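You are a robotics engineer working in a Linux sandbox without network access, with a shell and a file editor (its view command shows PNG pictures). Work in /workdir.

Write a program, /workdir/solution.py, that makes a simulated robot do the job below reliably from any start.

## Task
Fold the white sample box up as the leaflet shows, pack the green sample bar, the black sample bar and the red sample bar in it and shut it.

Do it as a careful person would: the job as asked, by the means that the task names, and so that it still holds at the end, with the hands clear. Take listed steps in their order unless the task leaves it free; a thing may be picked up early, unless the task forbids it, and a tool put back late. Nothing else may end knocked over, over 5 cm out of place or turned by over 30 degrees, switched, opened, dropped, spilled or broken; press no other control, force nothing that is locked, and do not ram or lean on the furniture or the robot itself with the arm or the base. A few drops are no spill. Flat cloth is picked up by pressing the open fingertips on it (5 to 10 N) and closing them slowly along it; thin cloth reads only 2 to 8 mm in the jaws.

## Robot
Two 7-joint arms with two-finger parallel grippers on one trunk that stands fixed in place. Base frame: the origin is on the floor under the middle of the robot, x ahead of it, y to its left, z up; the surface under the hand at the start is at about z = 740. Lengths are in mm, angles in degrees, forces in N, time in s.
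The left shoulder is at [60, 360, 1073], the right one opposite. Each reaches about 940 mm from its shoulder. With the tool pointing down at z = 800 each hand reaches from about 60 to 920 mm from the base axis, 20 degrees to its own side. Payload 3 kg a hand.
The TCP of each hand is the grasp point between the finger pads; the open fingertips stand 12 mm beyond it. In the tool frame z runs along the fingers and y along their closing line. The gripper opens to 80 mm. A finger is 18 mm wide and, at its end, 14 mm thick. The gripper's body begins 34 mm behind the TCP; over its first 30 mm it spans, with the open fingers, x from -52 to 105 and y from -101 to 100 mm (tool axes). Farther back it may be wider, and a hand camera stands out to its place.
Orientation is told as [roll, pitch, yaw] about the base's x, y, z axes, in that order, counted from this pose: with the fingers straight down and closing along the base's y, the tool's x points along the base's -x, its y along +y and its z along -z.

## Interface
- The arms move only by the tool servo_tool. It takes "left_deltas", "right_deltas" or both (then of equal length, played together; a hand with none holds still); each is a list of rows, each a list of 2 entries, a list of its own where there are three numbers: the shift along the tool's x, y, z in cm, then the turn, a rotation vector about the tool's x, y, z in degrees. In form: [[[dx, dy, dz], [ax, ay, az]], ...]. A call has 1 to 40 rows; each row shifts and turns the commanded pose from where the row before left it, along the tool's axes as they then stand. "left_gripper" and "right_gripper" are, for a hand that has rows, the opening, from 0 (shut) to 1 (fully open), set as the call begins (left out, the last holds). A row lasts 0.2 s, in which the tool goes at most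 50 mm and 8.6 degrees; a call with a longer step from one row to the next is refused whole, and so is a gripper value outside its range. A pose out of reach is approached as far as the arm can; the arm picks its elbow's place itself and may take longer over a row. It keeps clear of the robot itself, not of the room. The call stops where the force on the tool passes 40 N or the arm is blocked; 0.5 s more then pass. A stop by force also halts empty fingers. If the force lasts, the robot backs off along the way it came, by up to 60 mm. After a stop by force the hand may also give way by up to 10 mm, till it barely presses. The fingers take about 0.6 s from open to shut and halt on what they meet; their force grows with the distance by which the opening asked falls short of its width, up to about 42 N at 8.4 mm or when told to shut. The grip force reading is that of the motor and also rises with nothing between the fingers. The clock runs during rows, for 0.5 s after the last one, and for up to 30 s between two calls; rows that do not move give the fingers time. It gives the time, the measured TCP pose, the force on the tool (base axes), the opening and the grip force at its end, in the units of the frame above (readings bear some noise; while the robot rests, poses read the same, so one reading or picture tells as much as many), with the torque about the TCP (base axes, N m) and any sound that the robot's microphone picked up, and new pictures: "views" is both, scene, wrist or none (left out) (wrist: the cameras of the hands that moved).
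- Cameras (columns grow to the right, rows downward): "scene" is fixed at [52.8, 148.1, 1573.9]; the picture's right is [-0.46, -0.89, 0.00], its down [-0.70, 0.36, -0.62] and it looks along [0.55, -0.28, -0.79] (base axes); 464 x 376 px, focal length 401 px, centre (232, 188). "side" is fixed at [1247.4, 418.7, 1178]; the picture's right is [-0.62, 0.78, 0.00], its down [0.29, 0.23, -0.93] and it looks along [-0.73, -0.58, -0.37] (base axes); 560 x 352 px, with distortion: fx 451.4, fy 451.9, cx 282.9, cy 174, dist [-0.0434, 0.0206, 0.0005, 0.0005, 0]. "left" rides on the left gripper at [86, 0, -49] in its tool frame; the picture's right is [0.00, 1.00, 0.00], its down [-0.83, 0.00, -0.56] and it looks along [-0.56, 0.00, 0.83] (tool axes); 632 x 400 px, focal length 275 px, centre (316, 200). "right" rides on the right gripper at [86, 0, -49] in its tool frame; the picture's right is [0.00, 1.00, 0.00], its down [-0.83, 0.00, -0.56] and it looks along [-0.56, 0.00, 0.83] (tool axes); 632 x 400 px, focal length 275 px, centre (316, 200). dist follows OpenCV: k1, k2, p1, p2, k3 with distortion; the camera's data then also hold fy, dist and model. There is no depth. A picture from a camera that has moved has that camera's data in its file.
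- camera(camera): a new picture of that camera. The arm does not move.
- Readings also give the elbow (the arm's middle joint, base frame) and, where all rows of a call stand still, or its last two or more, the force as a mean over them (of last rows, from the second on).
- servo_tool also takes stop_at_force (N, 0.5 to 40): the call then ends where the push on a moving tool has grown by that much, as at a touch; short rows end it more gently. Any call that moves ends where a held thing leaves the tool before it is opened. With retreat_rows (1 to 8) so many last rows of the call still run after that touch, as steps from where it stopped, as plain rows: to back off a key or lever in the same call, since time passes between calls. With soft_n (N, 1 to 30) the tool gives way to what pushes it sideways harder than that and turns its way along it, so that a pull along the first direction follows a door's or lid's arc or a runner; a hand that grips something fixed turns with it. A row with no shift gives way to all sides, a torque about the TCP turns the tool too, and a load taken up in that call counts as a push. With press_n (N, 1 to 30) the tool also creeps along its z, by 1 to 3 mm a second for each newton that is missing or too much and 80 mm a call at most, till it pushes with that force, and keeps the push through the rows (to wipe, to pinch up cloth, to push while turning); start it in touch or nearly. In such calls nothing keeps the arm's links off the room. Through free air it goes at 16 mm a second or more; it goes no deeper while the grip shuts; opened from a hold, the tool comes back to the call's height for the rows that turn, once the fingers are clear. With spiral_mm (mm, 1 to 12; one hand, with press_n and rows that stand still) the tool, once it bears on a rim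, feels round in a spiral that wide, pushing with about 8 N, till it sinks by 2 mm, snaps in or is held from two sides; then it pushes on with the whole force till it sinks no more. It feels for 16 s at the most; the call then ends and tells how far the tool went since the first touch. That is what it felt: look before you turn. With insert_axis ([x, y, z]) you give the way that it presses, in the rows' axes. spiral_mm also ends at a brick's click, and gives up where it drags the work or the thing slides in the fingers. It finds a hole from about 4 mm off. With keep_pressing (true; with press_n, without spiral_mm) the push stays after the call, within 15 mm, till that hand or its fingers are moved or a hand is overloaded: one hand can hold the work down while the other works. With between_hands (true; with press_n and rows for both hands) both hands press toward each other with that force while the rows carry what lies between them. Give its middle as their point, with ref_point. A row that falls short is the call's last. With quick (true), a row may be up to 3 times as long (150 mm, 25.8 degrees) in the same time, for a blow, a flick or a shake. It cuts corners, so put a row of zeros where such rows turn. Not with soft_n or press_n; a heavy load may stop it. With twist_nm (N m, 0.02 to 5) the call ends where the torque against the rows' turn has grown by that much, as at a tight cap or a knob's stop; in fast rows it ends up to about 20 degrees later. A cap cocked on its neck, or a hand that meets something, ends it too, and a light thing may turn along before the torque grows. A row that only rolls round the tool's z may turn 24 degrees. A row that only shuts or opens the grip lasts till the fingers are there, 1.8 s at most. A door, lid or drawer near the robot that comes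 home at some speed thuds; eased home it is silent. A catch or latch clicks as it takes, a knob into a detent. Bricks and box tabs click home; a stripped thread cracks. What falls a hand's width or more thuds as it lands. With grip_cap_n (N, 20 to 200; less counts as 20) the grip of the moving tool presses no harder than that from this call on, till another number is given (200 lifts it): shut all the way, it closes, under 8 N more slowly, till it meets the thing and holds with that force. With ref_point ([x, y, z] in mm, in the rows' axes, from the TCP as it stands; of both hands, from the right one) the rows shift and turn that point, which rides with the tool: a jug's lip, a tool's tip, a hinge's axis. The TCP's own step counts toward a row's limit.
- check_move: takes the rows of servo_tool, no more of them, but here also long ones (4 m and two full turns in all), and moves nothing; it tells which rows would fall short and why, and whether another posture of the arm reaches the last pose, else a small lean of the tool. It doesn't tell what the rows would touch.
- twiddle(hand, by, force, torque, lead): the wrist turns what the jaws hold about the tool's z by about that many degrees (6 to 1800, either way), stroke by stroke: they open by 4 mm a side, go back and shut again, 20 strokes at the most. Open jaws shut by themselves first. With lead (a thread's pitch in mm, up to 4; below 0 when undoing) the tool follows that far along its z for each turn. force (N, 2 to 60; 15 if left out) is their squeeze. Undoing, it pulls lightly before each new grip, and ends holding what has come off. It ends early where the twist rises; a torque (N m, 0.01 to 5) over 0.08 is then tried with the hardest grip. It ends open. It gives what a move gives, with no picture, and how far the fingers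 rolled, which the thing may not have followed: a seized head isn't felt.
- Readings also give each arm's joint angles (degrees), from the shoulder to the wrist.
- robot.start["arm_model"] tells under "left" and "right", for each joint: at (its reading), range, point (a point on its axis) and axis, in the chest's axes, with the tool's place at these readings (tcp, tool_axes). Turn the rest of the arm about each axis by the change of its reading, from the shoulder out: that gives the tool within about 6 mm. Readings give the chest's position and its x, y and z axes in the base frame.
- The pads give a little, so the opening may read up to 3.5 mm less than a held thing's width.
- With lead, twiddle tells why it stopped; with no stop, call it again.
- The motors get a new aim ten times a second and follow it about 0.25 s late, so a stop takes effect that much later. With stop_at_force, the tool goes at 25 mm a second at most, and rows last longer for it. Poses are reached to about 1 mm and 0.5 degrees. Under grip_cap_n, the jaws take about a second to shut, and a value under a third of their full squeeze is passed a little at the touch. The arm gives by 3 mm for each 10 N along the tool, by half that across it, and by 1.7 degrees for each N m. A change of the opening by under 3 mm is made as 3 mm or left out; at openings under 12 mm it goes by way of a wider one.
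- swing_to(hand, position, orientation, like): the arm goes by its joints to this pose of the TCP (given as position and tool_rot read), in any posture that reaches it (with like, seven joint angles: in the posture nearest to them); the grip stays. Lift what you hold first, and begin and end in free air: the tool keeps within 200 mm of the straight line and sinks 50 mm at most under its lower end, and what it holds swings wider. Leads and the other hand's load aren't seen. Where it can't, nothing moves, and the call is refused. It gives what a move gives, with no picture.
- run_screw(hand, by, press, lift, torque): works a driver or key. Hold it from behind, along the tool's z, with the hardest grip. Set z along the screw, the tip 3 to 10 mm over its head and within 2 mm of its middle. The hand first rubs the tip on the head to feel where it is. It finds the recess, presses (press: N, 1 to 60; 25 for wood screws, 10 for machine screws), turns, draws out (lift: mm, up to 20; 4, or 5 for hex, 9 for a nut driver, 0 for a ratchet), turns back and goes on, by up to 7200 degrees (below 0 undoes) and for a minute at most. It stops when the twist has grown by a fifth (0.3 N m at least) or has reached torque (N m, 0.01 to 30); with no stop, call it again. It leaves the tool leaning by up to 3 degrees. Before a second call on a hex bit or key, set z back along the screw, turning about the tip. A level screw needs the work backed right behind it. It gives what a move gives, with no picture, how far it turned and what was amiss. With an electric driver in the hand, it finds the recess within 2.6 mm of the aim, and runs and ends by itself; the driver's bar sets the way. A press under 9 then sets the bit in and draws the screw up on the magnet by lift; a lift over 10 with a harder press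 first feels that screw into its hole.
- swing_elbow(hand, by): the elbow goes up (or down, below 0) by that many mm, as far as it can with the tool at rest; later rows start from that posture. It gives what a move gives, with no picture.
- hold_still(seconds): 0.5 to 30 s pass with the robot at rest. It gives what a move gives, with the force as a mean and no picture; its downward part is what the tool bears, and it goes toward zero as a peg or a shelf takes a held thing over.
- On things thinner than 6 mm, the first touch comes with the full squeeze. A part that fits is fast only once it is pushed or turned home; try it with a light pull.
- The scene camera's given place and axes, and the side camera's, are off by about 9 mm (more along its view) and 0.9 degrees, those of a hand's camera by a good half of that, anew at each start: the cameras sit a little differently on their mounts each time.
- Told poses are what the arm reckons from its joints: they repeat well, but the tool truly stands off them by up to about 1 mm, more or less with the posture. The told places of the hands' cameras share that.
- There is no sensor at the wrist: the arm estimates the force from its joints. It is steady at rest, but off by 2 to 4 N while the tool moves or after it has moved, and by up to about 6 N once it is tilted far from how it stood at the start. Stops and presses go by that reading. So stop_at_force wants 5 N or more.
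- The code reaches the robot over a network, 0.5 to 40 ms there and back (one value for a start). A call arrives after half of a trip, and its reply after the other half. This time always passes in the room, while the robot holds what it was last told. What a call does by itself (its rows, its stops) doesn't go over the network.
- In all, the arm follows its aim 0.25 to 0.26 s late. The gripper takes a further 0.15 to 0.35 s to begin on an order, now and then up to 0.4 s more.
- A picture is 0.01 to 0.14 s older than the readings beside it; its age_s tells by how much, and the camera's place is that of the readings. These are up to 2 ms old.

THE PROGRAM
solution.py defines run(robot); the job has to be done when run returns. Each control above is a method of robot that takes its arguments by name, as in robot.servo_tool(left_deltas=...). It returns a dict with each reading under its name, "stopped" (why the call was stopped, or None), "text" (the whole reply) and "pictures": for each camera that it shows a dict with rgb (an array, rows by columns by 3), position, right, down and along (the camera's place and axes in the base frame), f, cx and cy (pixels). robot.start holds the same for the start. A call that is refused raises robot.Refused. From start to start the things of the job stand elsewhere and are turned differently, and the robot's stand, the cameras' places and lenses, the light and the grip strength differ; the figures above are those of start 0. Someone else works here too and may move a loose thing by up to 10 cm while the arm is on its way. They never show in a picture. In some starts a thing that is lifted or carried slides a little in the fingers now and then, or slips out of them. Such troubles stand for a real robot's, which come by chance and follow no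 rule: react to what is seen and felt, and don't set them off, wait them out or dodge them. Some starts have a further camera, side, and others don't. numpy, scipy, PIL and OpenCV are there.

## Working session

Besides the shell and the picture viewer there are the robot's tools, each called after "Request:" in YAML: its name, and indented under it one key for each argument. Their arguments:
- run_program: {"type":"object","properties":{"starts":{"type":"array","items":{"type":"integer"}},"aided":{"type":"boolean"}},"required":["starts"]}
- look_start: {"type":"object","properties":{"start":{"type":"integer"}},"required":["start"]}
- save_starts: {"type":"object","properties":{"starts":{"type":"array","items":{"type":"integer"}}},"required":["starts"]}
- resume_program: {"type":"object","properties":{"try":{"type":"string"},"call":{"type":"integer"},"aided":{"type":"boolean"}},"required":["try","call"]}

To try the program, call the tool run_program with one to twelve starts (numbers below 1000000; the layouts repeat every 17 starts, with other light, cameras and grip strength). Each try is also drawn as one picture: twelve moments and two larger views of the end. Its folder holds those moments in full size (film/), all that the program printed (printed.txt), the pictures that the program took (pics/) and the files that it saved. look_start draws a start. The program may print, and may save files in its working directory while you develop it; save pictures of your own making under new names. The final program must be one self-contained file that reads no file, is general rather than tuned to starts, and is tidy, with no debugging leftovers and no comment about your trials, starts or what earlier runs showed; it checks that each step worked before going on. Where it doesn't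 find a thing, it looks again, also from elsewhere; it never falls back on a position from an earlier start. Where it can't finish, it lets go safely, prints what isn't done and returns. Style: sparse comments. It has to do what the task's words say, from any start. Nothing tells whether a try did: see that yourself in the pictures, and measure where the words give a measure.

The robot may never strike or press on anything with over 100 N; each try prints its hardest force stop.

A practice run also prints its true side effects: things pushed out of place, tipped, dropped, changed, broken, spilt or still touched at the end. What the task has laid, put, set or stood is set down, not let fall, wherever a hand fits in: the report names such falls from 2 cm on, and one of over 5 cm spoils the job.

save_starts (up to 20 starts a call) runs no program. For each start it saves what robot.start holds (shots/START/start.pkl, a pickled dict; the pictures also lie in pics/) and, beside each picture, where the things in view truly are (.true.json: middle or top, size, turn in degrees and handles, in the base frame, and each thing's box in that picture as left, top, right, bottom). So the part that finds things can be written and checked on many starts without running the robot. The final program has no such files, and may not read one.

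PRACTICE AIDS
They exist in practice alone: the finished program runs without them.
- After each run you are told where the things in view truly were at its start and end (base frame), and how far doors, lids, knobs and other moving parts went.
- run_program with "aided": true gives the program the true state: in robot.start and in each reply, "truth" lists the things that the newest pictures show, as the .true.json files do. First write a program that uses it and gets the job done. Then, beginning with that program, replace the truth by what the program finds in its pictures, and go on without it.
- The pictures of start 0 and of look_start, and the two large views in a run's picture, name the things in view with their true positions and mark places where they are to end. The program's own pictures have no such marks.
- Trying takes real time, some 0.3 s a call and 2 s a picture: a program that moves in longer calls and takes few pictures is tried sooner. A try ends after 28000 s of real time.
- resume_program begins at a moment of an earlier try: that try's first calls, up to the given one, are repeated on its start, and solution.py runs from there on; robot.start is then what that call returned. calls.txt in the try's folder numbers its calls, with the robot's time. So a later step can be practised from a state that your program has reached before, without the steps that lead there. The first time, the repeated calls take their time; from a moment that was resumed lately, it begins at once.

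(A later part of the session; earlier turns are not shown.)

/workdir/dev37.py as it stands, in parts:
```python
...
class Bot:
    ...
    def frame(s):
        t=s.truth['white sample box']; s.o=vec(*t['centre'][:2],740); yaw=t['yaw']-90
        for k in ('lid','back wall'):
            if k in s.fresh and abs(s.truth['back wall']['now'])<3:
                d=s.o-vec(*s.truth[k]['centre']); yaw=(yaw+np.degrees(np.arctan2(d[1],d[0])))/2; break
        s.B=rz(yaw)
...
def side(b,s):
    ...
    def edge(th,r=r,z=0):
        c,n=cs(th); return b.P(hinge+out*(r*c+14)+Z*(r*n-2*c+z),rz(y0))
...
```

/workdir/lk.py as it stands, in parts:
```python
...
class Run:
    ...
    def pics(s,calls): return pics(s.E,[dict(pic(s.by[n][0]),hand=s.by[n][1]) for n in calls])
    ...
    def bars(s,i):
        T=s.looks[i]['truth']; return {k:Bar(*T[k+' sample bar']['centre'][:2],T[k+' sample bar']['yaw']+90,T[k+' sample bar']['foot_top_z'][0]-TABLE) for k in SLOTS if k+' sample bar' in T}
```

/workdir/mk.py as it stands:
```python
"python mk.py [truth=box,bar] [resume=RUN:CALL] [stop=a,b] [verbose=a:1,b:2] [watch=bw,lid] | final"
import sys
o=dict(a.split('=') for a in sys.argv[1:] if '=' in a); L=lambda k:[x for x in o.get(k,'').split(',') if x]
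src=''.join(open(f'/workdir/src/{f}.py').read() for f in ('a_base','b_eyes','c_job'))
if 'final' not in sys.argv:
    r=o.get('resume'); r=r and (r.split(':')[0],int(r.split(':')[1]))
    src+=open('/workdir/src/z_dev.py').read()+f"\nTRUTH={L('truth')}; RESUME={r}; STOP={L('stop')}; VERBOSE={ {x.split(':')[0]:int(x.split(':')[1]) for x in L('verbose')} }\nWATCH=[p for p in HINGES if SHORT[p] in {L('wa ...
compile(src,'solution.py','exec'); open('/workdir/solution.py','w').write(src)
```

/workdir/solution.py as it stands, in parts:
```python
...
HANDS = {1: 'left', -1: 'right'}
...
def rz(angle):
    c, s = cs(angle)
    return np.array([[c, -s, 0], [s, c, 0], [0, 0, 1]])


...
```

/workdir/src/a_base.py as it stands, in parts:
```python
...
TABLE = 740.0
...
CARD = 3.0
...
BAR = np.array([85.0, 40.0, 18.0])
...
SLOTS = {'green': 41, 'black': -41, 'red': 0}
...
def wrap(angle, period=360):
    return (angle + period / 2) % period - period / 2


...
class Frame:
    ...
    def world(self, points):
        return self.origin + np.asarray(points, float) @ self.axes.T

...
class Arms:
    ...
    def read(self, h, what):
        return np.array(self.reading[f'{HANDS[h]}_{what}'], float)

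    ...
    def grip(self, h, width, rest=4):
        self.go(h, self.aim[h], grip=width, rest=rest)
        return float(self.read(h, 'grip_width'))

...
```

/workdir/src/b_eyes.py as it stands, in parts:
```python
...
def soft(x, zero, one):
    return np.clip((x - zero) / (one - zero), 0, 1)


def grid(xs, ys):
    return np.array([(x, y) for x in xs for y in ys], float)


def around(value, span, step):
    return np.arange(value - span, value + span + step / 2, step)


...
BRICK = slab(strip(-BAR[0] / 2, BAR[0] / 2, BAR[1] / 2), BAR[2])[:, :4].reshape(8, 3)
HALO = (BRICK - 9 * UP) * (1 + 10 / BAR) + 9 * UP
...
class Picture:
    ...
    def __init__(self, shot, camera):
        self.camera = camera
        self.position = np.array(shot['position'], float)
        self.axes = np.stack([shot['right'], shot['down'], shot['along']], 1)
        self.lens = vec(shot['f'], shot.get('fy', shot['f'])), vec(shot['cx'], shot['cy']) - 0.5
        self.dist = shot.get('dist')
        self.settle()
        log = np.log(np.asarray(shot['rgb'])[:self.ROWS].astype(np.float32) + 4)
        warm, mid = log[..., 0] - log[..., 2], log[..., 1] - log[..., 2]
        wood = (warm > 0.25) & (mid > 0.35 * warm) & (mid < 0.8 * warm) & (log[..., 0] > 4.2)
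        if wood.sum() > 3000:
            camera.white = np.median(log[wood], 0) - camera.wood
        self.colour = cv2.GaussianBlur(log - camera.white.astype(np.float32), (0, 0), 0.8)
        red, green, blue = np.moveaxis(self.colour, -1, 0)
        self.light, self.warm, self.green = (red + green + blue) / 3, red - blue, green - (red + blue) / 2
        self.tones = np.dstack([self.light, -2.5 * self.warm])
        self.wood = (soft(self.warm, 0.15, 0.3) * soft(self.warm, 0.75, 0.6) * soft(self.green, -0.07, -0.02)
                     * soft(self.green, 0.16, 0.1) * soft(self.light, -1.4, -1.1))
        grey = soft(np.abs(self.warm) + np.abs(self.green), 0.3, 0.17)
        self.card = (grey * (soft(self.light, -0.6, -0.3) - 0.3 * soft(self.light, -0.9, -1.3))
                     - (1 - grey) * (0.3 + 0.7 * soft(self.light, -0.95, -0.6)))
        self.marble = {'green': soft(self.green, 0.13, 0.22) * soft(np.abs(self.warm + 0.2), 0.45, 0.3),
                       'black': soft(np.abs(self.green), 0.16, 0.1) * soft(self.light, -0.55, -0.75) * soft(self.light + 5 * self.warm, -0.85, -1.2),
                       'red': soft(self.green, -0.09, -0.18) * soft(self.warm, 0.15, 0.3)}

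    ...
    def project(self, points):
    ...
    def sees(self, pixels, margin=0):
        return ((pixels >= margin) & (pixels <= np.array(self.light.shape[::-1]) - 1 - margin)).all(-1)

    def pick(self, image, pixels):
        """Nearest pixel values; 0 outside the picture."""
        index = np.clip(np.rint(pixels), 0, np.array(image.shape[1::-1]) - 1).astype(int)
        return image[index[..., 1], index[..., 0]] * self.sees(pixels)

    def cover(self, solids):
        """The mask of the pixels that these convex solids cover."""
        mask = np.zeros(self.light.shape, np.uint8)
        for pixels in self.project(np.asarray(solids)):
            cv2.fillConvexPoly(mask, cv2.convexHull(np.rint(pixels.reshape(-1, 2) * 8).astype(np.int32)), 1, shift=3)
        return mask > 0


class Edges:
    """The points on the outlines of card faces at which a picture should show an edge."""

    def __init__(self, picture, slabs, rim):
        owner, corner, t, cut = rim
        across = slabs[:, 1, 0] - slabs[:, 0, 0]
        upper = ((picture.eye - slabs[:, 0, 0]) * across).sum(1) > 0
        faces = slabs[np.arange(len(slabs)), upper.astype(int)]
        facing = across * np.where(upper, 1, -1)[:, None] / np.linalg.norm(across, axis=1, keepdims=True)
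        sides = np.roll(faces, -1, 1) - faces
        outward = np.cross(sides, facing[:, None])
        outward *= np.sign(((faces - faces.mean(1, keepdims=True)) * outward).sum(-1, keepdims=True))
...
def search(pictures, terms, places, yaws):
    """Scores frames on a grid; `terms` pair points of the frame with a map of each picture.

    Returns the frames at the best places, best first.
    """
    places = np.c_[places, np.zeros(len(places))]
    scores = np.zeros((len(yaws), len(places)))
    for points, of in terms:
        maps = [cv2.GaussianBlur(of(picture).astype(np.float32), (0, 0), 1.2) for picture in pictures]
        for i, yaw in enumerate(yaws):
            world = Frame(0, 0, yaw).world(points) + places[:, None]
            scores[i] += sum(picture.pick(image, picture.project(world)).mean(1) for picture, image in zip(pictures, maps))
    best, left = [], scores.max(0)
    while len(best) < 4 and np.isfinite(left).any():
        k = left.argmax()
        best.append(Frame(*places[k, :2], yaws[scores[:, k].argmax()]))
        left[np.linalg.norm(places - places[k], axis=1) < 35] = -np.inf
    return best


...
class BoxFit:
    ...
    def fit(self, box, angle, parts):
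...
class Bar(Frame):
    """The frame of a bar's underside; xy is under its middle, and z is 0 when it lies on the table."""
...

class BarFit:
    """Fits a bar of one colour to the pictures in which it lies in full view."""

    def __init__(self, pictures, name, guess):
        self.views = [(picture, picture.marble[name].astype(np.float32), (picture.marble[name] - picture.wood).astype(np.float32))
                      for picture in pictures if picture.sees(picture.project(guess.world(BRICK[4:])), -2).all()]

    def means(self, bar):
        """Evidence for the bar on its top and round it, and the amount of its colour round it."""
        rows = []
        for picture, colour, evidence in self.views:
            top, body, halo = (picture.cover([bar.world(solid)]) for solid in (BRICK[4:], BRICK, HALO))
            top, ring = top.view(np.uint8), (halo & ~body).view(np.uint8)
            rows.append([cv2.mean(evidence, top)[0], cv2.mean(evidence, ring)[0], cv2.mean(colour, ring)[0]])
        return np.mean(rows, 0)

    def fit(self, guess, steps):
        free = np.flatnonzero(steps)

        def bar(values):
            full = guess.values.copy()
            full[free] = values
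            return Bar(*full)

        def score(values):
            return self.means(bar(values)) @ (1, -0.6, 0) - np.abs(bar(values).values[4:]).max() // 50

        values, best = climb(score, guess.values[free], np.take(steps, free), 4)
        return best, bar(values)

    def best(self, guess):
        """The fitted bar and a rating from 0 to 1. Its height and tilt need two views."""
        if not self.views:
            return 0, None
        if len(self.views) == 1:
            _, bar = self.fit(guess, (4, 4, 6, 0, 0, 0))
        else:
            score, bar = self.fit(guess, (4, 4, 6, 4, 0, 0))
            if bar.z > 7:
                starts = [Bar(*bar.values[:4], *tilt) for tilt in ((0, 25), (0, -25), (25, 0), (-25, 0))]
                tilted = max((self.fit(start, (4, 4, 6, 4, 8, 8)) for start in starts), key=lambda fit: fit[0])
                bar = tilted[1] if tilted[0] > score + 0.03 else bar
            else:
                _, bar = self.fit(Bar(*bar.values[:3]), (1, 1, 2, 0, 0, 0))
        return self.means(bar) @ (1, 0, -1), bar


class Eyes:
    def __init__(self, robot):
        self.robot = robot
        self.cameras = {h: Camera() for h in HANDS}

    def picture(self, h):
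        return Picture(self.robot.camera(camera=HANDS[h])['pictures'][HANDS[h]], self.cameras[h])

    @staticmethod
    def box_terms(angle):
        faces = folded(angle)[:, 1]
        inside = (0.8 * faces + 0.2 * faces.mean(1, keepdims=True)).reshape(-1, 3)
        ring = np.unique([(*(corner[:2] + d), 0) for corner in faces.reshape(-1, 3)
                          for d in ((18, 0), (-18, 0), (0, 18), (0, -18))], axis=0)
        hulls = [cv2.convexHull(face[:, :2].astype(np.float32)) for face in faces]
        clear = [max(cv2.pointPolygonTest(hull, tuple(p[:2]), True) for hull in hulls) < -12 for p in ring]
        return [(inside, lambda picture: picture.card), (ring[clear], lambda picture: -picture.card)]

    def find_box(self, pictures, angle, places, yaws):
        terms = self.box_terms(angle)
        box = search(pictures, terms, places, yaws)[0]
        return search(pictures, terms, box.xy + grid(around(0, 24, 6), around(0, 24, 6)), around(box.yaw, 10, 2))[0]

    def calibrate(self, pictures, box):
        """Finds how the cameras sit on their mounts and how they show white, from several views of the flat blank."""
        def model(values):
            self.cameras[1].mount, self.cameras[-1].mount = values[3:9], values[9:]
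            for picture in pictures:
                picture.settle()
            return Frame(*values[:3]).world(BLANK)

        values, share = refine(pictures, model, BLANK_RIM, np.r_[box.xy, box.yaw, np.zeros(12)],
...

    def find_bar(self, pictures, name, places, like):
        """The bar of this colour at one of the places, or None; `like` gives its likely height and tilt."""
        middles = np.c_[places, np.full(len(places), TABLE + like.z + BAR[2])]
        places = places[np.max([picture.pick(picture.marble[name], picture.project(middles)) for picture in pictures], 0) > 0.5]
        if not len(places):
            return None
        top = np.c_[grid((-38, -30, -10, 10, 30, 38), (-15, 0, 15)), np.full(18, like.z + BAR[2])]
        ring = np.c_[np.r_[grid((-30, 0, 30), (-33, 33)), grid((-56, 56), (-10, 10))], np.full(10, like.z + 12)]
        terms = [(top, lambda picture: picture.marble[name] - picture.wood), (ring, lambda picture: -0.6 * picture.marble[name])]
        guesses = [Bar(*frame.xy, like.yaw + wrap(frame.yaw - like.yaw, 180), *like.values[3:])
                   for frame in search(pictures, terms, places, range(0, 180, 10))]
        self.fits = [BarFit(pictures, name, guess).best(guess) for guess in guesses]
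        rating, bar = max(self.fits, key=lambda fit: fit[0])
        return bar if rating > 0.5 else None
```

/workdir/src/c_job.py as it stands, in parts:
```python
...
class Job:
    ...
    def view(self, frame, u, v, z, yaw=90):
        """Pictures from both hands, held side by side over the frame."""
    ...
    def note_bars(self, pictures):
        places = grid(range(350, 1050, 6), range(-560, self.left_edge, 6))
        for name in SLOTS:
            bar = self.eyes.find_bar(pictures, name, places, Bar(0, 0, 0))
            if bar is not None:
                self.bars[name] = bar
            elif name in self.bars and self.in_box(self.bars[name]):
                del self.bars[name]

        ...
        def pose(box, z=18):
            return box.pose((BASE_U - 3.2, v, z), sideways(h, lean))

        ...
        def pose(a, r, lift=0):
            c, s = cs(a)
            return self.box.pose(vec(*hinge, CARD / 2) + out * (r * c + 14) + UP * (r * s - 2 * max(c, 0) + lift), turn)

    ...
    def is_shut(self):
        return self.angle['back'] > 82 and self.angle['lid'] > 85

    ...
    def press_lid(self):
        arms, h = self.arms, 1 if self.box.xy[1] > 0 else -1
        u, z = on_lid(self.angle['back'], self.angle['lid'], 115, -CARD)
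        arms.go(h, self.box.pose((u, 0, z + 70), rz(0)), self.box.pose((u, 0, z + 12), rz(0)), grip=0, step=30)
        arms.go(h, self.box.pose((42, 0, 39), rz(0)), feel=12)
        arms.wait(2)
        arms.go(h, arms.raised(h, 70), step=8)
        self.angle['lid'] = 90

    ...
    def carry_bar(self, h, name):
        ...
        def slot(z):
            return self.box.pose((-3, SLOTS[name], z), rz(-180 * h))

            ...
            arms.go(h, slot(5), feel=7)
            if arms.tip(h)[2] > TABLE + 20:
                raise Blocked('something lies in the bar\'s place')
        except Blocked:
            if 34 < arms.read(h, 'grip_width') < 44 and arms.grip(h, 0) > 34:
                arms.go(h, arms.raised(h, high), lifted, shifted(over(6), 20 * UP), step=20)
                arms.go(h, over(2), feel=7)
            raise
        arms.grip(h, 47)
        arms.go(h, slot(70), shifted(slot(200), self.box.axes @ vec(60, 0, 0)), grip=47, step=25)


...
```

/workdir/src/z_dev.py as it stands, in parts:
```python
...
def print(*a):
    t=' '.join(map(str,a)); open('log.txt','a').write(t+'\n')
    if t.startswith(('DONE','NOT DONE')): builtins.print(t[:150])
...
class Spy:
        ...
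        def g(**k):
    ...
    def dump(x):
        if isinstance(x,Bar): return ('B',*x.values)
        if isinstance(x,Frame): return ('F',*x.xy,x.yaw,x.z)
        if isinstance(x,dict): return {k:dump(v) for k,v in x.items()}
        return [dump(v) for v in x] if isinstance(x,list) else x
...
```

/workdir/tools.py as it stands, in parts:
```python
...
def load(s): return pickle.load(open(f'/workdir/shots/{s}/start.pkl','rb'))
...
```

View /workdir/v/t6.png

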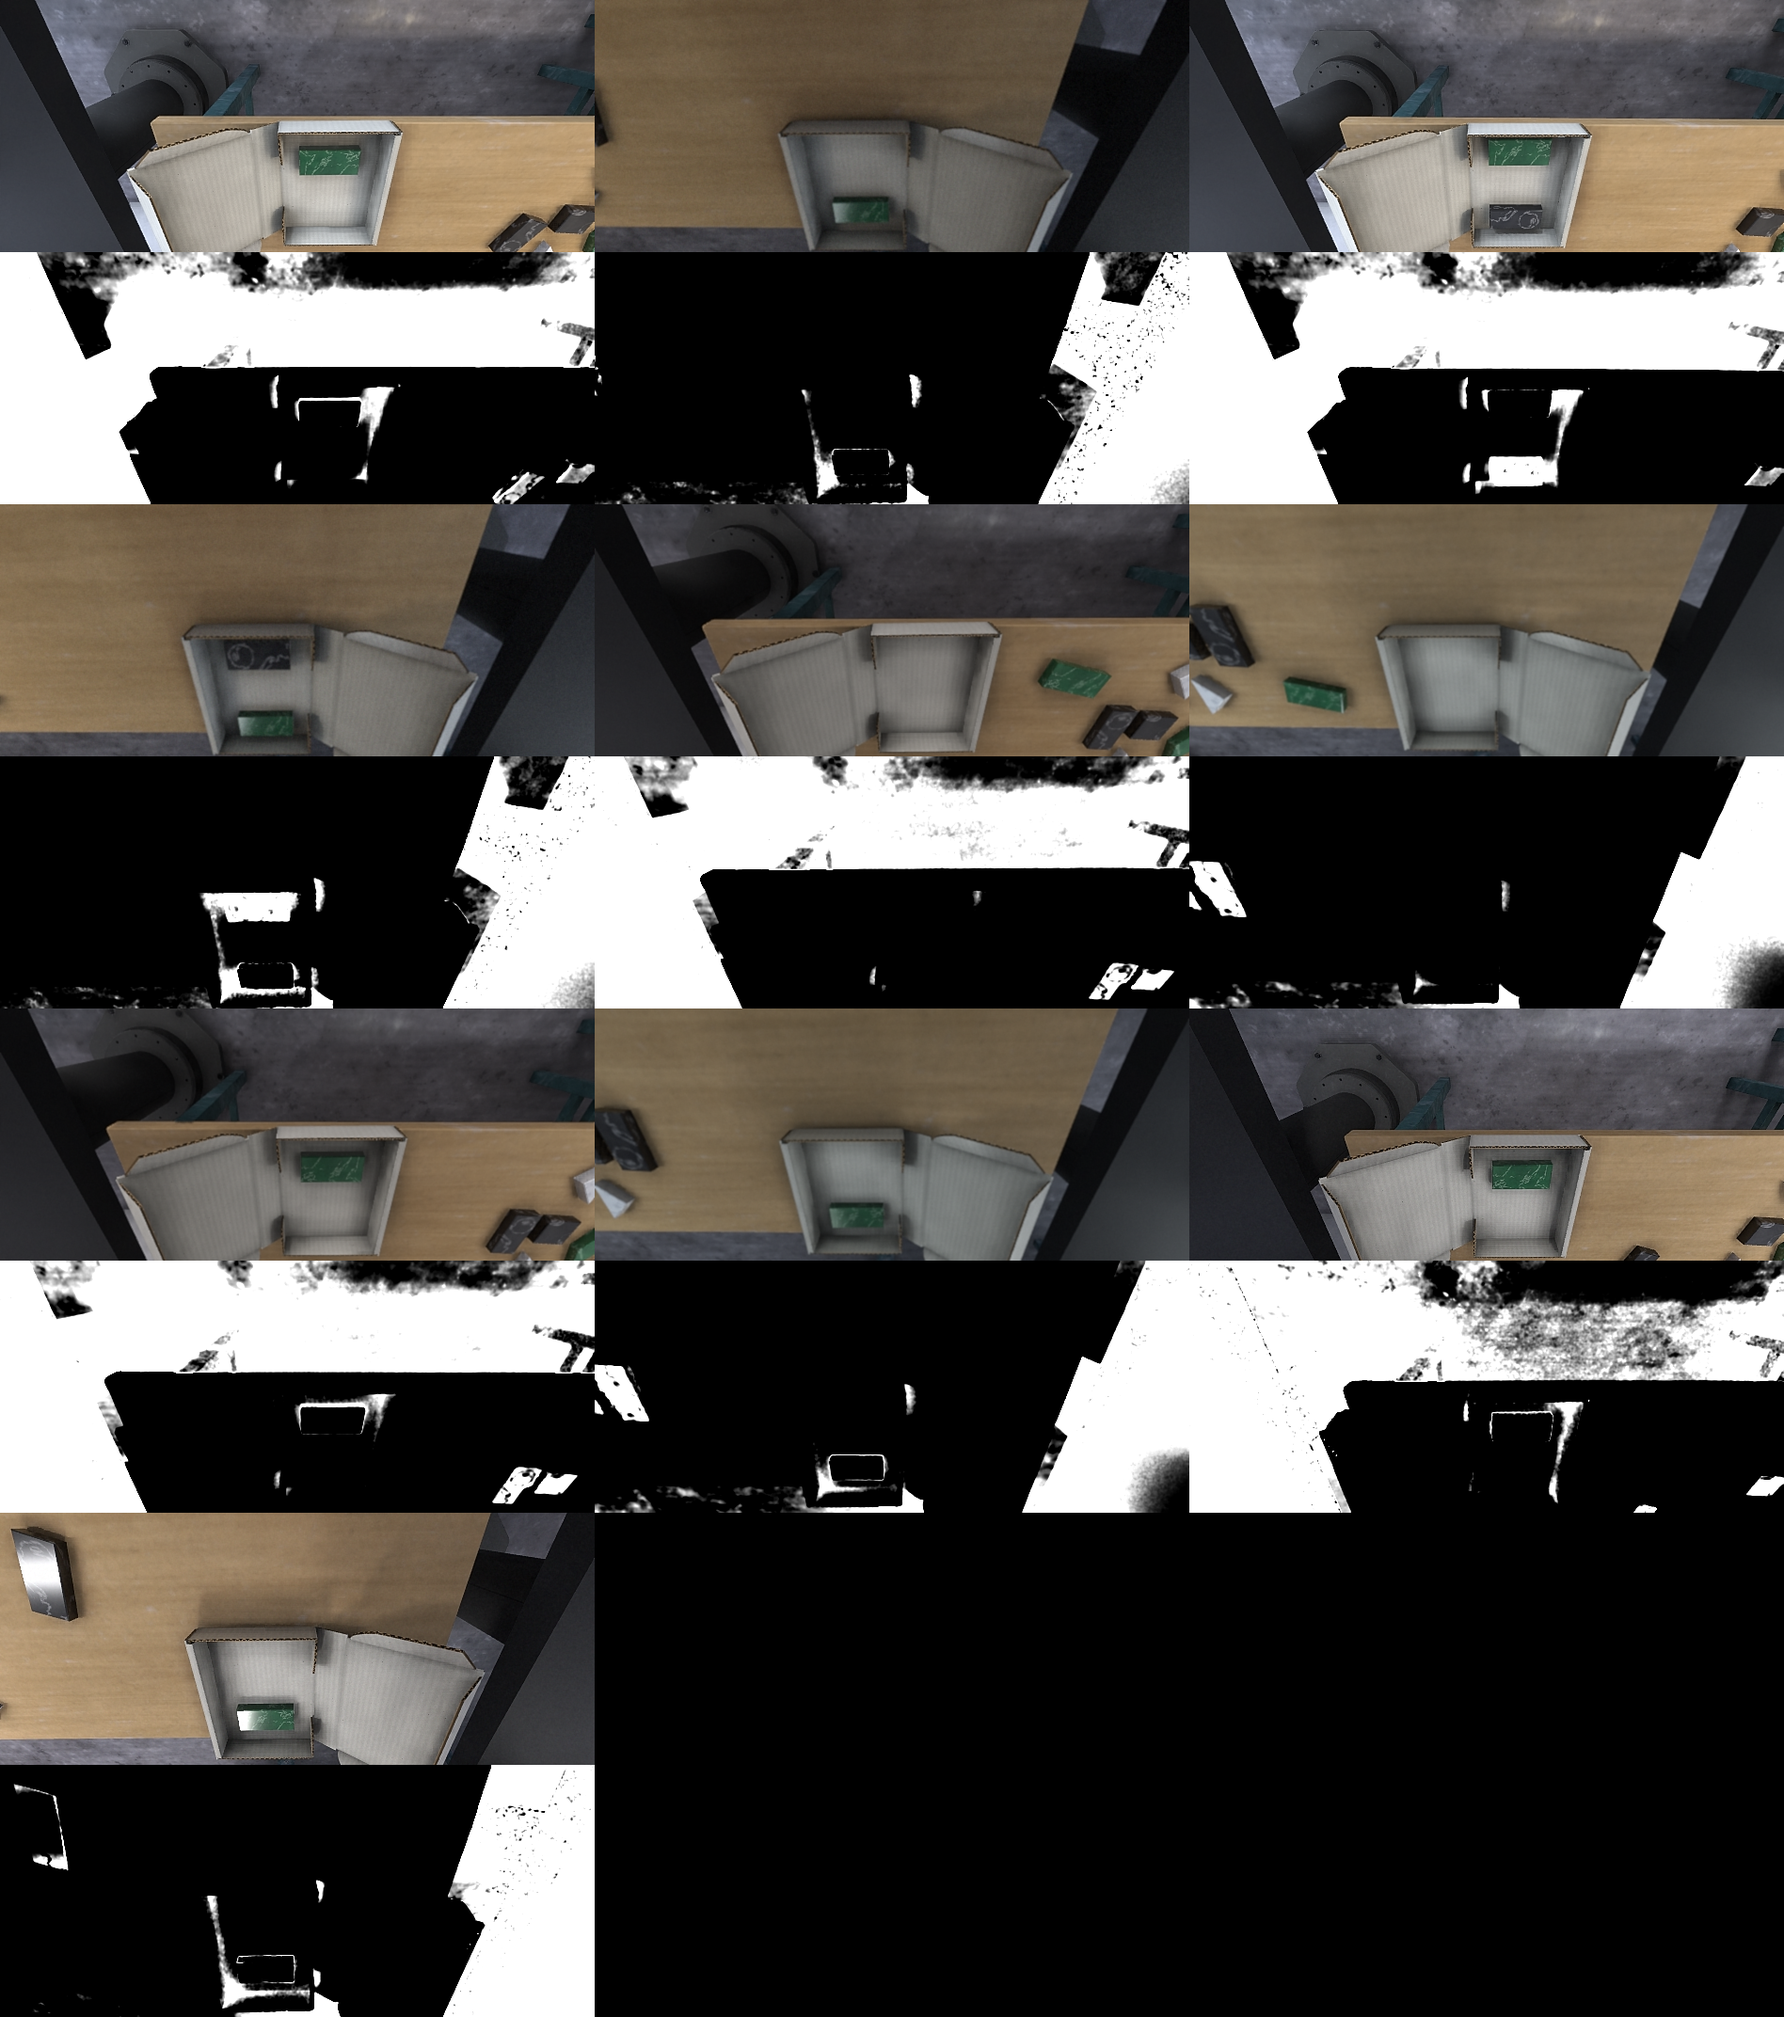

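```bash
cd /workdir && python - <<'E'
import json,glob,collections
c=collections.Counter()
for f in glob.glob('shots/*/pics/*scene.true.json')+glob.glob('shots/*/pics/*side.true.json')+glob.glob('shots/*/pics/*left.true.json'):
    d=json.load(open(f)); d=d if isinstance(d,list) else d.get('things',d)
    for t in d:
        if 'white sample box' not in t['name']: c[t['name'],tuple(t.get('size',()))]+=1
for k,v in c.most_common(30): print(k,v)
E
python - <<'E'
import re
s=open('/workdir/src/b_eyes.py').read()
s=s.replace('''        return mask > 0

''','''        return mask > 0

    def sharpness(self, solid):
        """How much of a convex solid's outline lies on an edge."""
        hull = cv2.convexHull(self.project(solid).astype(np.float32))[:, 0]
        sides = np.roll(hull, -1, 0) - hull
        lengths = np.linalg.norm(sides, axis=1)
        points = hull[:, None] + sides[:, None] * np.linspace(0.05, 0.95, 12)[:, None]
        normal = (sides @ [[0, -2], [2, 0]] / lengths[:, None])[:, None]
        inner, outer = (cv2.remap(self.colour, (points + d).astype(np.float32), None, cv2.INTER_LINEAR,
                                  borderMode=cv2.BORDER_REPLICATE) for d in (-normal, normal))
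        return np.average(soft(np.linalg.norm(inner - outer, axis=-1), 0.2, 0.7).mean(1), weights=lengths)

''',1)
s=s.replace("cv2.mean(colour, ring)[0]])","cv2.mean(colour, ring)[0],\n                         picture.sharpness(bar.world(BRICK))])")
s=s.replace("self.means(bar(values)) @ (1, -0.6, 0) -","self.means(bar(values)) @ (1, -0.6, 0, 0.6) -")
s=s.replace("return self.means(bar) @ (1, 0, -1), bar","self.m=self.means(bar); return self.means(bar) @ (0.6, 0, -0.6, 0.4), bar")
s=s.replace("self.fits = [BarFit(pictures, name, guess).best(guess) for guess in guesses]","self.F=[BarFit(pictures, name, guess) for guess in guesses]; self.fits = [f.best(guess) for f,guess in zip(self.F,guesses)]")
open('/workdir/src/b_eyes.py','w').write(s)
E
cat > t7.py <<'E'
"features of true and false bar fits"
import os; os.environ['OMP_NUM_THREADS']='1'; os.environ['OPENBLAS_NUM_THREADS']='1'
from lk import *
import sys; cv2.setNumThreads(1)
from multiprocessing import Pool
def one(name):
    r=Run(name); E=r.E; out=[]; left=r.looks[0]['state']['left_edge']
    S=r.shots[6:]; i=0; box={n:l for l in r.looks for n,_ in l['shots']}; prevT={}
    while i<len(S):
        two=i+1<len(S) and S[i+1][0]==S[i][0]+1; g=S[i:i+1+two]; i+=1+two; n,h,doing,T=g[-1]; prevT.update(T)
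        if two and n in box and 'bar' not in doing: continue
        P=r.pics([x[0] for x in g])
        for k in SLOTS:
            if not two and k not in doing: continue
            tb=prevT.get(k+' sample bar')
            if tb is None: continue
            tb=Bar(*tb['centre'][:2],tb['yaw']+90,tb['centre'][2]-749); E.fits=[]; E.F=[]
            E.find_bar(P,k,grid(range(350,1050,6),range(-560,left,6)),Bar(0,0,0)) if two else E.find_bar(P,k,tb.xy+3+grid(around(0,120,5),around(0,120,5)),tb)
            for f,(rt,b) in zip(E.F,E.fits):
                if b is None: continue
                e=np.r_[b.xy-tb.xy,wrap(b.yaw-tb.yaw,180)]
                out.append((name,n,k,len(f.views),np.abs(e).max(),*f.m,rt,b.z,tb.xy[0]<620))
    return out
if __name__=='__main__':
    with Pool(2) as p: R_=sum(p.map(one,sys.argv[1:],1),[])
    pickle.dump(R_,open('v/t7.pkl','wb'))
    f=lambda r:f'{r[0][4:]} {r[1]} {r[2]} v{r[3]} e{r[4]:.0f} top{r[5]:.2f} ring{r[6]:.2f} col{r[7]:.2f} sharp{r[8]:.2f} R{r[9]:.2f} z{r[10]:.0f} box{int(r[11])}'
    print('true, worst'); [print(f(r)) for r in sorted([r for r in R_ if r[4]<6],key=lambda r:r[9])[:10]]
    print('false, best'); [print(f(r)) for r in sorted([r for r in R_ if r[4]>=6],key=lambda r:-r[9])[:14]]
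E
python t7.py 039_start1 039_start7 041_start13 041_start9 041_start12 2>&1 | tail -30
```

```text
('green sample bar', (40.0, 85.0, 18.0)) 51
('black sample bar', (40.0, 85.0, 18.0)) 51
('red sample bar', (40.0, 85.0, 18.0)) 51
('sample box leaflet', (420.0, 193.0, 265.0)) 51
true, worst
start7 372 black v1 e1 top0.28 ring-0.96 col0.00 sharp0.91 R0.53 z0 box0
start13 372 black v2 e1 top0.97 ring0.30 col0.34 sharp0.65 R0.64 z0 box1
start1 289 green v1 e3 top0.83 ring-0.82 col0.07 sharp0.52 R0.66 z0 box0
start13 362 red v1 e2 top0.78 ring-0.96 col0.00 sharp0.53 R0.68 z0 box0
start13 359 black v2 e1 top0.96 ring0.28 col0.31 sharp0.76 R0.70 z0 box1
start13 350 black v2 e0 top0.97 ring0.30 col0.31 sharp0.76 R0.70 z0 box1
start13 322 black v1 e0 top0.79 ring-1.00 col0.00 sharp0.60 R0.71 z0 box0
start13 353 red v1 e1 top0.95 ring-0.97 col0.00 sharp0.38 R0.72 z0 box0
start7 435 red v1 e3 top0.84 ring-0.75 col0.05 sharp0.63 R0.72 z0 box0
start1 370 black v2 e2 top0.98 ring0.14 col0.20 sharp0.66 R0.73 z0 box1
false, best
start1 308 black v1 e89 top0.70 ring-0.45 col0.09 sharp0.79 R0.68 z0 box0
start1 295 black v1 e87 top0.68 ring-0.47 col0.09 sharp0.78 R0.67 z0 box0
start7 432 black v2 e24 top0.74 ring0.11 col0.15 sharp0.69 R0.63 z0 box1
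start1 340 black v2 e21 top0.74 ring0.11 col0.11 sharp0.63 R0.63 z0 box1
start7 446 green v2 e22 top0.68 ring0.06 col0.08 sharp0.66 R0.62 z0 box1
start7 412 green v2 e27 top0.63 ring0.04 col0.09 sharp0.73 R0.62 z0 box1
start7 421 green v2 e25 top0.63 ring0.05 col0.08 sharp0.71 R0.61 z0 box1
start7 403 green v2 e26 top0.63 ring0.03 col0.08 sharp0.70 R0.61 z0 box1
start7 421 black v2 e24 top0.73 ring0.11 col0.17 sharp0.67 R0.61 z0 box1
start7 403 black v2 e25 top0.72 ring0.11 col0.17 sharp0.69 R0.61 z0 box1
start7 421 black v2 e26 top0.84 ring0.24 col0.26 sharp0.64 R0.60 z0 box1
start1 348 black v2 e22 top0.78 ring0.17 col0.19 sharp0.61 R0.60 z0 box1
start7 432 green v2 e24 top0.64 ring0.04 col0.08 sharp0.66 R0.60 z0 box1
start1 357 black v2 e21 top0.79 ring0.17 col0.20 sharp0.60 R0.60 z0 box1
```

```bash
cd /workdir && N=10 python t5.py 039_start1 039_start7 041_start13 041_start9 041_start12 2>&1 | cut -c1-200
```

```text
multiprocessing.pool.RemoteTraceback: 
"""
Traceback (most recent call last):
  File "/workdir/t5.py", line 28, in one
    return f'== {name} '+' '.join(f'{np.mean(v,0)}+-{np.std(v,0)}' for v in stat.values() if v)+f' min true {rat[:,0].min():.2f} max false {rat[:,1].max():.2f} {time.time()-t0:.0f}s\n'+'\n'.join(out[:
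                                                                                                             ~~~^^^^^
IndexError: too many indices for array: array is 1-dimensional, but 2 were indexed
"""

The above exception was the direct cause of the following exception:

Traceback (most recent call last):
  File "/workdir/t5.py", line 30, in <module>
    with Pool(2) as p: print('\n'.join(p.map(one,sys.argv[1:],1)))
                                       ~~~~~^^^^^^^^^^^^^^^^^^^^
IndexError: too many indices for array: array is 1-dimensional, but 2 were indexed
```

```bash
cd /workdir && N=10 python t5.py 039_start1 039_start7 041_start13 041_start9 2>&1 | cut -c1-200
cat > t8.py <<'E'
from lk import *
r=Run('039_start1'); P=r.pics([294,295]); E=r.E
b=E.find_bar(P,'black',grid(range(350,1050,6),range(-560,100,6)),Bar(0,0,0))
for f,(rt,b) in zip(E.F,E.fits): print(len(f.views),rt,b and b.values, b and f.m*100)
tb=Bar(852,-123,87); f=BarFit(P,'black',tb); print(len(f.views),f.means(tb)*100,[p.project(tb.world(BRICK[4:])) for p in P])
E
python t8.py
```

```text
== 039_start1 [-0.7 -1.1  0.  -0.1]+-[1.1 0.7 0.  0.3] [ 0.2 -0.5  0.  -1. ]+-[1.1 1.1 0.  0.8] min true 0.73 max false 0.68 9s
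 (0)
== 039_start7 [ 0.5 -0.2  0.   0.2]+-[1.2 1.7 0.  0.4] [0.6 0.6 0.  0. ]+-[0.8 0.6 0.  0.8] min true 0.53 max false 0.58 18s
381 black MISSED views1 [0.34, 0.22, 0.2, 0.0] at [ 773. -103.  252.    0.] (1)
== 041_start13 [-0.5 -0.8  0.  -0. ]+-[1.2 0.7 0.  0.3] [-0.1 -0.   0.  -0.1]+-[0.7 0.5 0.  0.5] min true 0.64 max false 0.49 14s
310 black views0 [-294.   158.    20.     1.5] [48. 29.] [0.53, 0.39, 0.25, 0.2] at [887. -56. 251.   0.] (1)
== 041_start9 [ 0.7  0.2  0.  -0.2]+-[0.6 0.9 0.  0.4] [ 0.2  0.3  0.  -0.3]+-[0.9 0.5 0.  0.7] min true 0.75 max false 0.46 10s
 (0)
1 0.7674610538337938 [ 851. -121.  -96.    0.    0.    0.] [ 65.3 -79.5   2.2  97.2]
1 0.3871771029450292 [467.5  87.5   0.    0.    0.    0. ] [96.8 32.2 62.5 45.4]
1 0.36474593538423444 [443.5  87.5  -0.8   0.    0.    0. ] [95.2 30.  61.6 40.9]
1 0.6662865572161466 [ 896. -116.    0.    0.    0.    0.] [ 67.8 -46.9   8.9  78.3]
1 [ 62.  -76.4   2.9  96.8] [array([[523.2, 260.3],
       [550.9, 219.1],
       [577.9, 220.1],
       [547.4, 261.2]]), array([[ 28.1, 111.7],
       [ 61.1, 174.7],
       [ 31.1, 173.1],
       [ -6.4, 109.8]])]
```

```bash
cd /workdir && python - <<'E'
s=open('/workdir/src/b_eyes.py').read()
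a=s.index('class BarFit:'); b=s.index('    def fit(self, guess, steps):')
s=s[:a]+'''class BarFit:
    """Fits a bar of one colour to the pictures in which it lies in full view."""

    def __init__(self, pictures, name, guess):
        self.views = [(picture, np.dstack([picture.marble[name], picture.wood, picture.glare]).astype(np.float32))
                      for picture in pictures if picture.sees(picture.project(guess.world(BRICK[4:])), -2).all()]

    def cues(self, bar):
        """The shares of its colour, of wood and of glare on the bar's top and round it, and its outline's sharpness."""
        rows = []
        for picture, maps in self.views:
            top, body, halo = (picture.cover([bar.world(solid)]) for solid in (BRICK[4:], BRICK, HALO))
            rows.append([*cv2.mean(maps, top.view(np.uint8))[:3], *cv2.mean(maps, (halo & ~body).view(np.uint8))[:3],
                         picture.sharpness(bar.world(BRICK))])
        return np.mean(rows, 0)

'''+s[b:]
s=s.replace("self.means(bar(values)) @ (1, -0.6, 0, 0.6) -","self.cues(bar(values)) @ (1, -1, 0, -0.6, 0.6, 0, 0.6) -")
s=s.replace("self.m=self.means(bar); return self.means(bar) @ (0.6, 0, -0.6, 0.4), bar","return self.cues(bar) @ (0.6, -0.6, 0.2, -0.6, 0, 0, 0.4) - 0.1 * (not bar.level), bar")
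s=s.replace('''        self.marble = {''','''        self.glare = grey * soft(self.light, -0.9, -0.6)
        self.marble = {''')
a=s.index('    def find_bar(self')
s=s[:a]+'''    @staticmethod
    def find_bar(pictures, name, places, known):
        """The bar of this colour, where it was known to be or at one of the places, or None."""
        height = np.full(len(places), TABLE + BAR[2])
        places = places[np.max([p.pick(p.marble[name], p.project(np.c_[places, height])) for p in pictures], 0) > 0.5]
        top = np.c_[grid((-38, -30, -10, 10, 30, 38), (-15, 0, 15)), np.full(18, BAR[2])]
        ring = np.c_[np.r_[grid((-30, 0, 30), (-33, 33)), grid((-56, 56), (-10, 10))], np.full(10, 12)]
        terms = [(top, lambda p: p.marble[name] - p.wood), (ring, lambda p: -0.6 * p.marble[name])]
        guesses = [Bar(*frame.xy, frame.yaw) for frame in search(pictures, terms, places, range(0, 180, 10))]
        fits = [(0.5, None)] + [BarFit(pictures, name, guess).best(guess) for guess in guesses]
        if known is not None:
            rating, bar = BarFit(pictures, name, known).best(known)
            fits.append((rating + 0.1 * (bar is not None and np.linalg.norm(bar.xy - known.xy) < 8), bar))
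        Eyes.fits = fits[1:]
        return max(fits, key=lambda fit: fit[0])[1]
'''
s=s.replace('''    places = np.c_[places, np.zeros(len(places))]
    scores''','''    if not len(places):
        return []
    places = np.c_[places, np.zeros(len(places))]
    scores''')
# two-view fits start level
s=s.replace("score, bar = self.fit(guess, (4, 4, 6, 4, 0, 0))","score, bar = self.fit(Bar(*guess.values[:4]), (4, 4, 6, 4, 0, 0))")
open('/workdir/src/b_eyes.py','w').write(s)
s=open('/workdir/src/c_job.py').read()
s=s.replace("self.eyes.find_bar(pictures, name, places, Bar(0, 0, 0))","self.eyes.find_bar(pictures, name, places, self.bars.get(name))")
s=s.replace('''        self.bars[name] = bar
        if np.linalg.norm(bar.xy - before.xy) > 12 or abs(wrap(bar.yaw - before.yaw, 180)) > 12:''','''        self.bars[name] = bar
        if np.linalg.norm(bar.xy - before.xy) > 12 or abs(wrap(bar.yaw - before.yaw)) > 12:''')
s=s.replace('''        arms.grip(h, 47)
''','''        arms.grip(h, 47)
        self.bars[name] = Bar(*slot(0)[0][:2], self.box.yaw, CARD)
''')
open('/workdir/src/c_job.py','w').write(s)
s=open('/workdir/t5.py').read()
s=s.replace("E.fits=[]","Eyes.fits=[]").replace("range(-560,left,6)),Bar(0,0,0))","range(-560,left,6)),None)").replace("around(0,120,5)),tb)","around(0,120,5)),Bar(*tb.values+[3,-3,3,0,0,0]))")
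open('/workdir/t5.py','w').write(s)
E
N=10 python t5.py 039_start1 039_start7 041_start13 041_start9 2>&1 | cut -c1-200
```

```text
== 039_start1 [-0.7 -1.1  0.   0. ]+-[1.1 0.6 0.  0.4] [ 0.2 -0.5  0.  -1. ]+-[1.1 1.1 0.  0.8] min true 0.74 max false 0.70 13s
 (0)
== 039_start7 [ 0.5 -0.1  0.   0.2]+-[1.2 1.6 0.  0.3] [0.6 0.7 0.  0. ]+-[0.7 0.6 0.  0.8] min true 0.66 max false 0.59 24s
381 black MISSED views1 [0.41, 0.26, 0.24, 0.0] at [ 773. -103.  252.    0.] (1)
== 041_start13 [-0.5 -0.7  0.  -0.1]+-[1.2 0.6 0.  0.3] [-0.1 -0.1  0.  -0.2]+-[0.7 0.5 0.  0.6] min true 0.65 max false 0.48 17s
 (0)
== 041_start9 [ 0.7  0.2  0.  -0.1]+-[0.6 0.8 0.  0.5] [ 0.2  0.3  0.  -0.3]+-[0.9 0.5 0.  0.7] min true 0.76 max false 0.51 12s
 (0)
```

```bash
cd /workdir && cat > t8.py <<'E'
from lk import *
r=Run('039_start7'); P=r.pics([381]); E=r.E; p=P[0]
tb=Bar(773,-103,252); f=BarFit(P,'black',tb); print(len(f.views),f.cues(tb)*100,p.project(tb.world(BRICK[4:])))
rt,b=f.best(tb); print(rt,b.values,f.cues(b)*100)
for y in range(25,110,10): print(y,p.rgb[y,45],p.colour[y,45]*100,p.wood[y,45],p.glare[y,45])
print(p.rgb[60,120],p.colour[60,120]*100)
E
python t8.py
```

```text
1 [14.9  1.2 78.8  0.  94.   1.6 90.4] [[ 34.  104.2]
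 [ 10.7  16.2]
 [ 58.3  31.3]
 [ 73.9 115.1]]
0.5994201165775576 [ 773.  -103.5  252.     0.     0.     0. ] [14.9  1.3 79.   0.  95.2  1.2 90.1]
25 [39 32 24] [-155.7 -173.6 -197.3] 0.0 0.0
35 [148 148 151] [-26.9 -26.2 -20.1] 0.0 1.0
45 [204 205 209] [ 7.6  8.7 14.3] 0.0 1.0
55 [254 255 255] [30.9 31.7 35.9] 0.0 1.0
65 [255 253 254] [31.2 31.8 35.6] 0.0 1.0
75 [240 241 243] [25.6 26.3 31.5] 0.0 1.0
85 [167 167 171] [-8.  -7.2 -1.3] 0.0 1.0
95 [128 127 131] [-43.  -42.9 -35.3] 0.0 1.0
105 [67 66 69] [-97.1 -99.4 -93.3] 0.0 0.0
[171 144 110] [ -7.8 -23.7 -45.8]
```

```bash
cd /workdir && cat >> t8.py <<'E'
g=Bar(776,-106,255); f=BarFit(P,'black',g); print(len(f.views)); rt,b=f.best(g); print(rt,b.values)
E.find_bar(P,'black',tb.xy+3+grid(around(0,120,5),around(0,120,5)),g); print([(round(a,2),b and b.values[:3]) for a,b in Eyes.fits])
E
python t8.py | tail -3; grep -n "find_bar" t5.py
```

```text
1
0.5994201165775576 [ 773.  -103.5  252.     0.     0.     0. ]
[(0, None), (np.float64(0.6), array([ 773. , -103.5,   72.5])), (0, None), (np.float64(0.31), array([779., -86.,  72.])), (np.float64(0.7), array([ 773. , -103.5,  252. ]))]
1:"find_bar on saved pictures: python t5.py runs"
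18:            b=E.find_bar(P,k,grid(range(350,1050,6),range(-560,left,6)),None) if two else E.find_bar(P,k,tb.xy+3+grid(around(0,120,5),around(0,120,5)),Bar(*tb.values+[3,-3,3,0,0,0]))
```

```bash
cd /workdir && python - <<'E'
s=open('src/c_job.py').read()
s=s.replace("return self.angle['back'] > 82 and self.angle['lid'] > 85","return self.angle['back'] > 82 and self.angle['lid'] > 85 and min(self.angle['wing', s] for s in HANDS) > 60")
s=s.replace("self.box.pose((u, 0, z + 12), rz(0))","self.box.pose((u, 0, z + 22), rz(0))")
open('src/c_job.py','w').write(s)
E
python mk.py && python -m pyflakes solution.py 2>/dev/null | head
```

```text
(no output)
```

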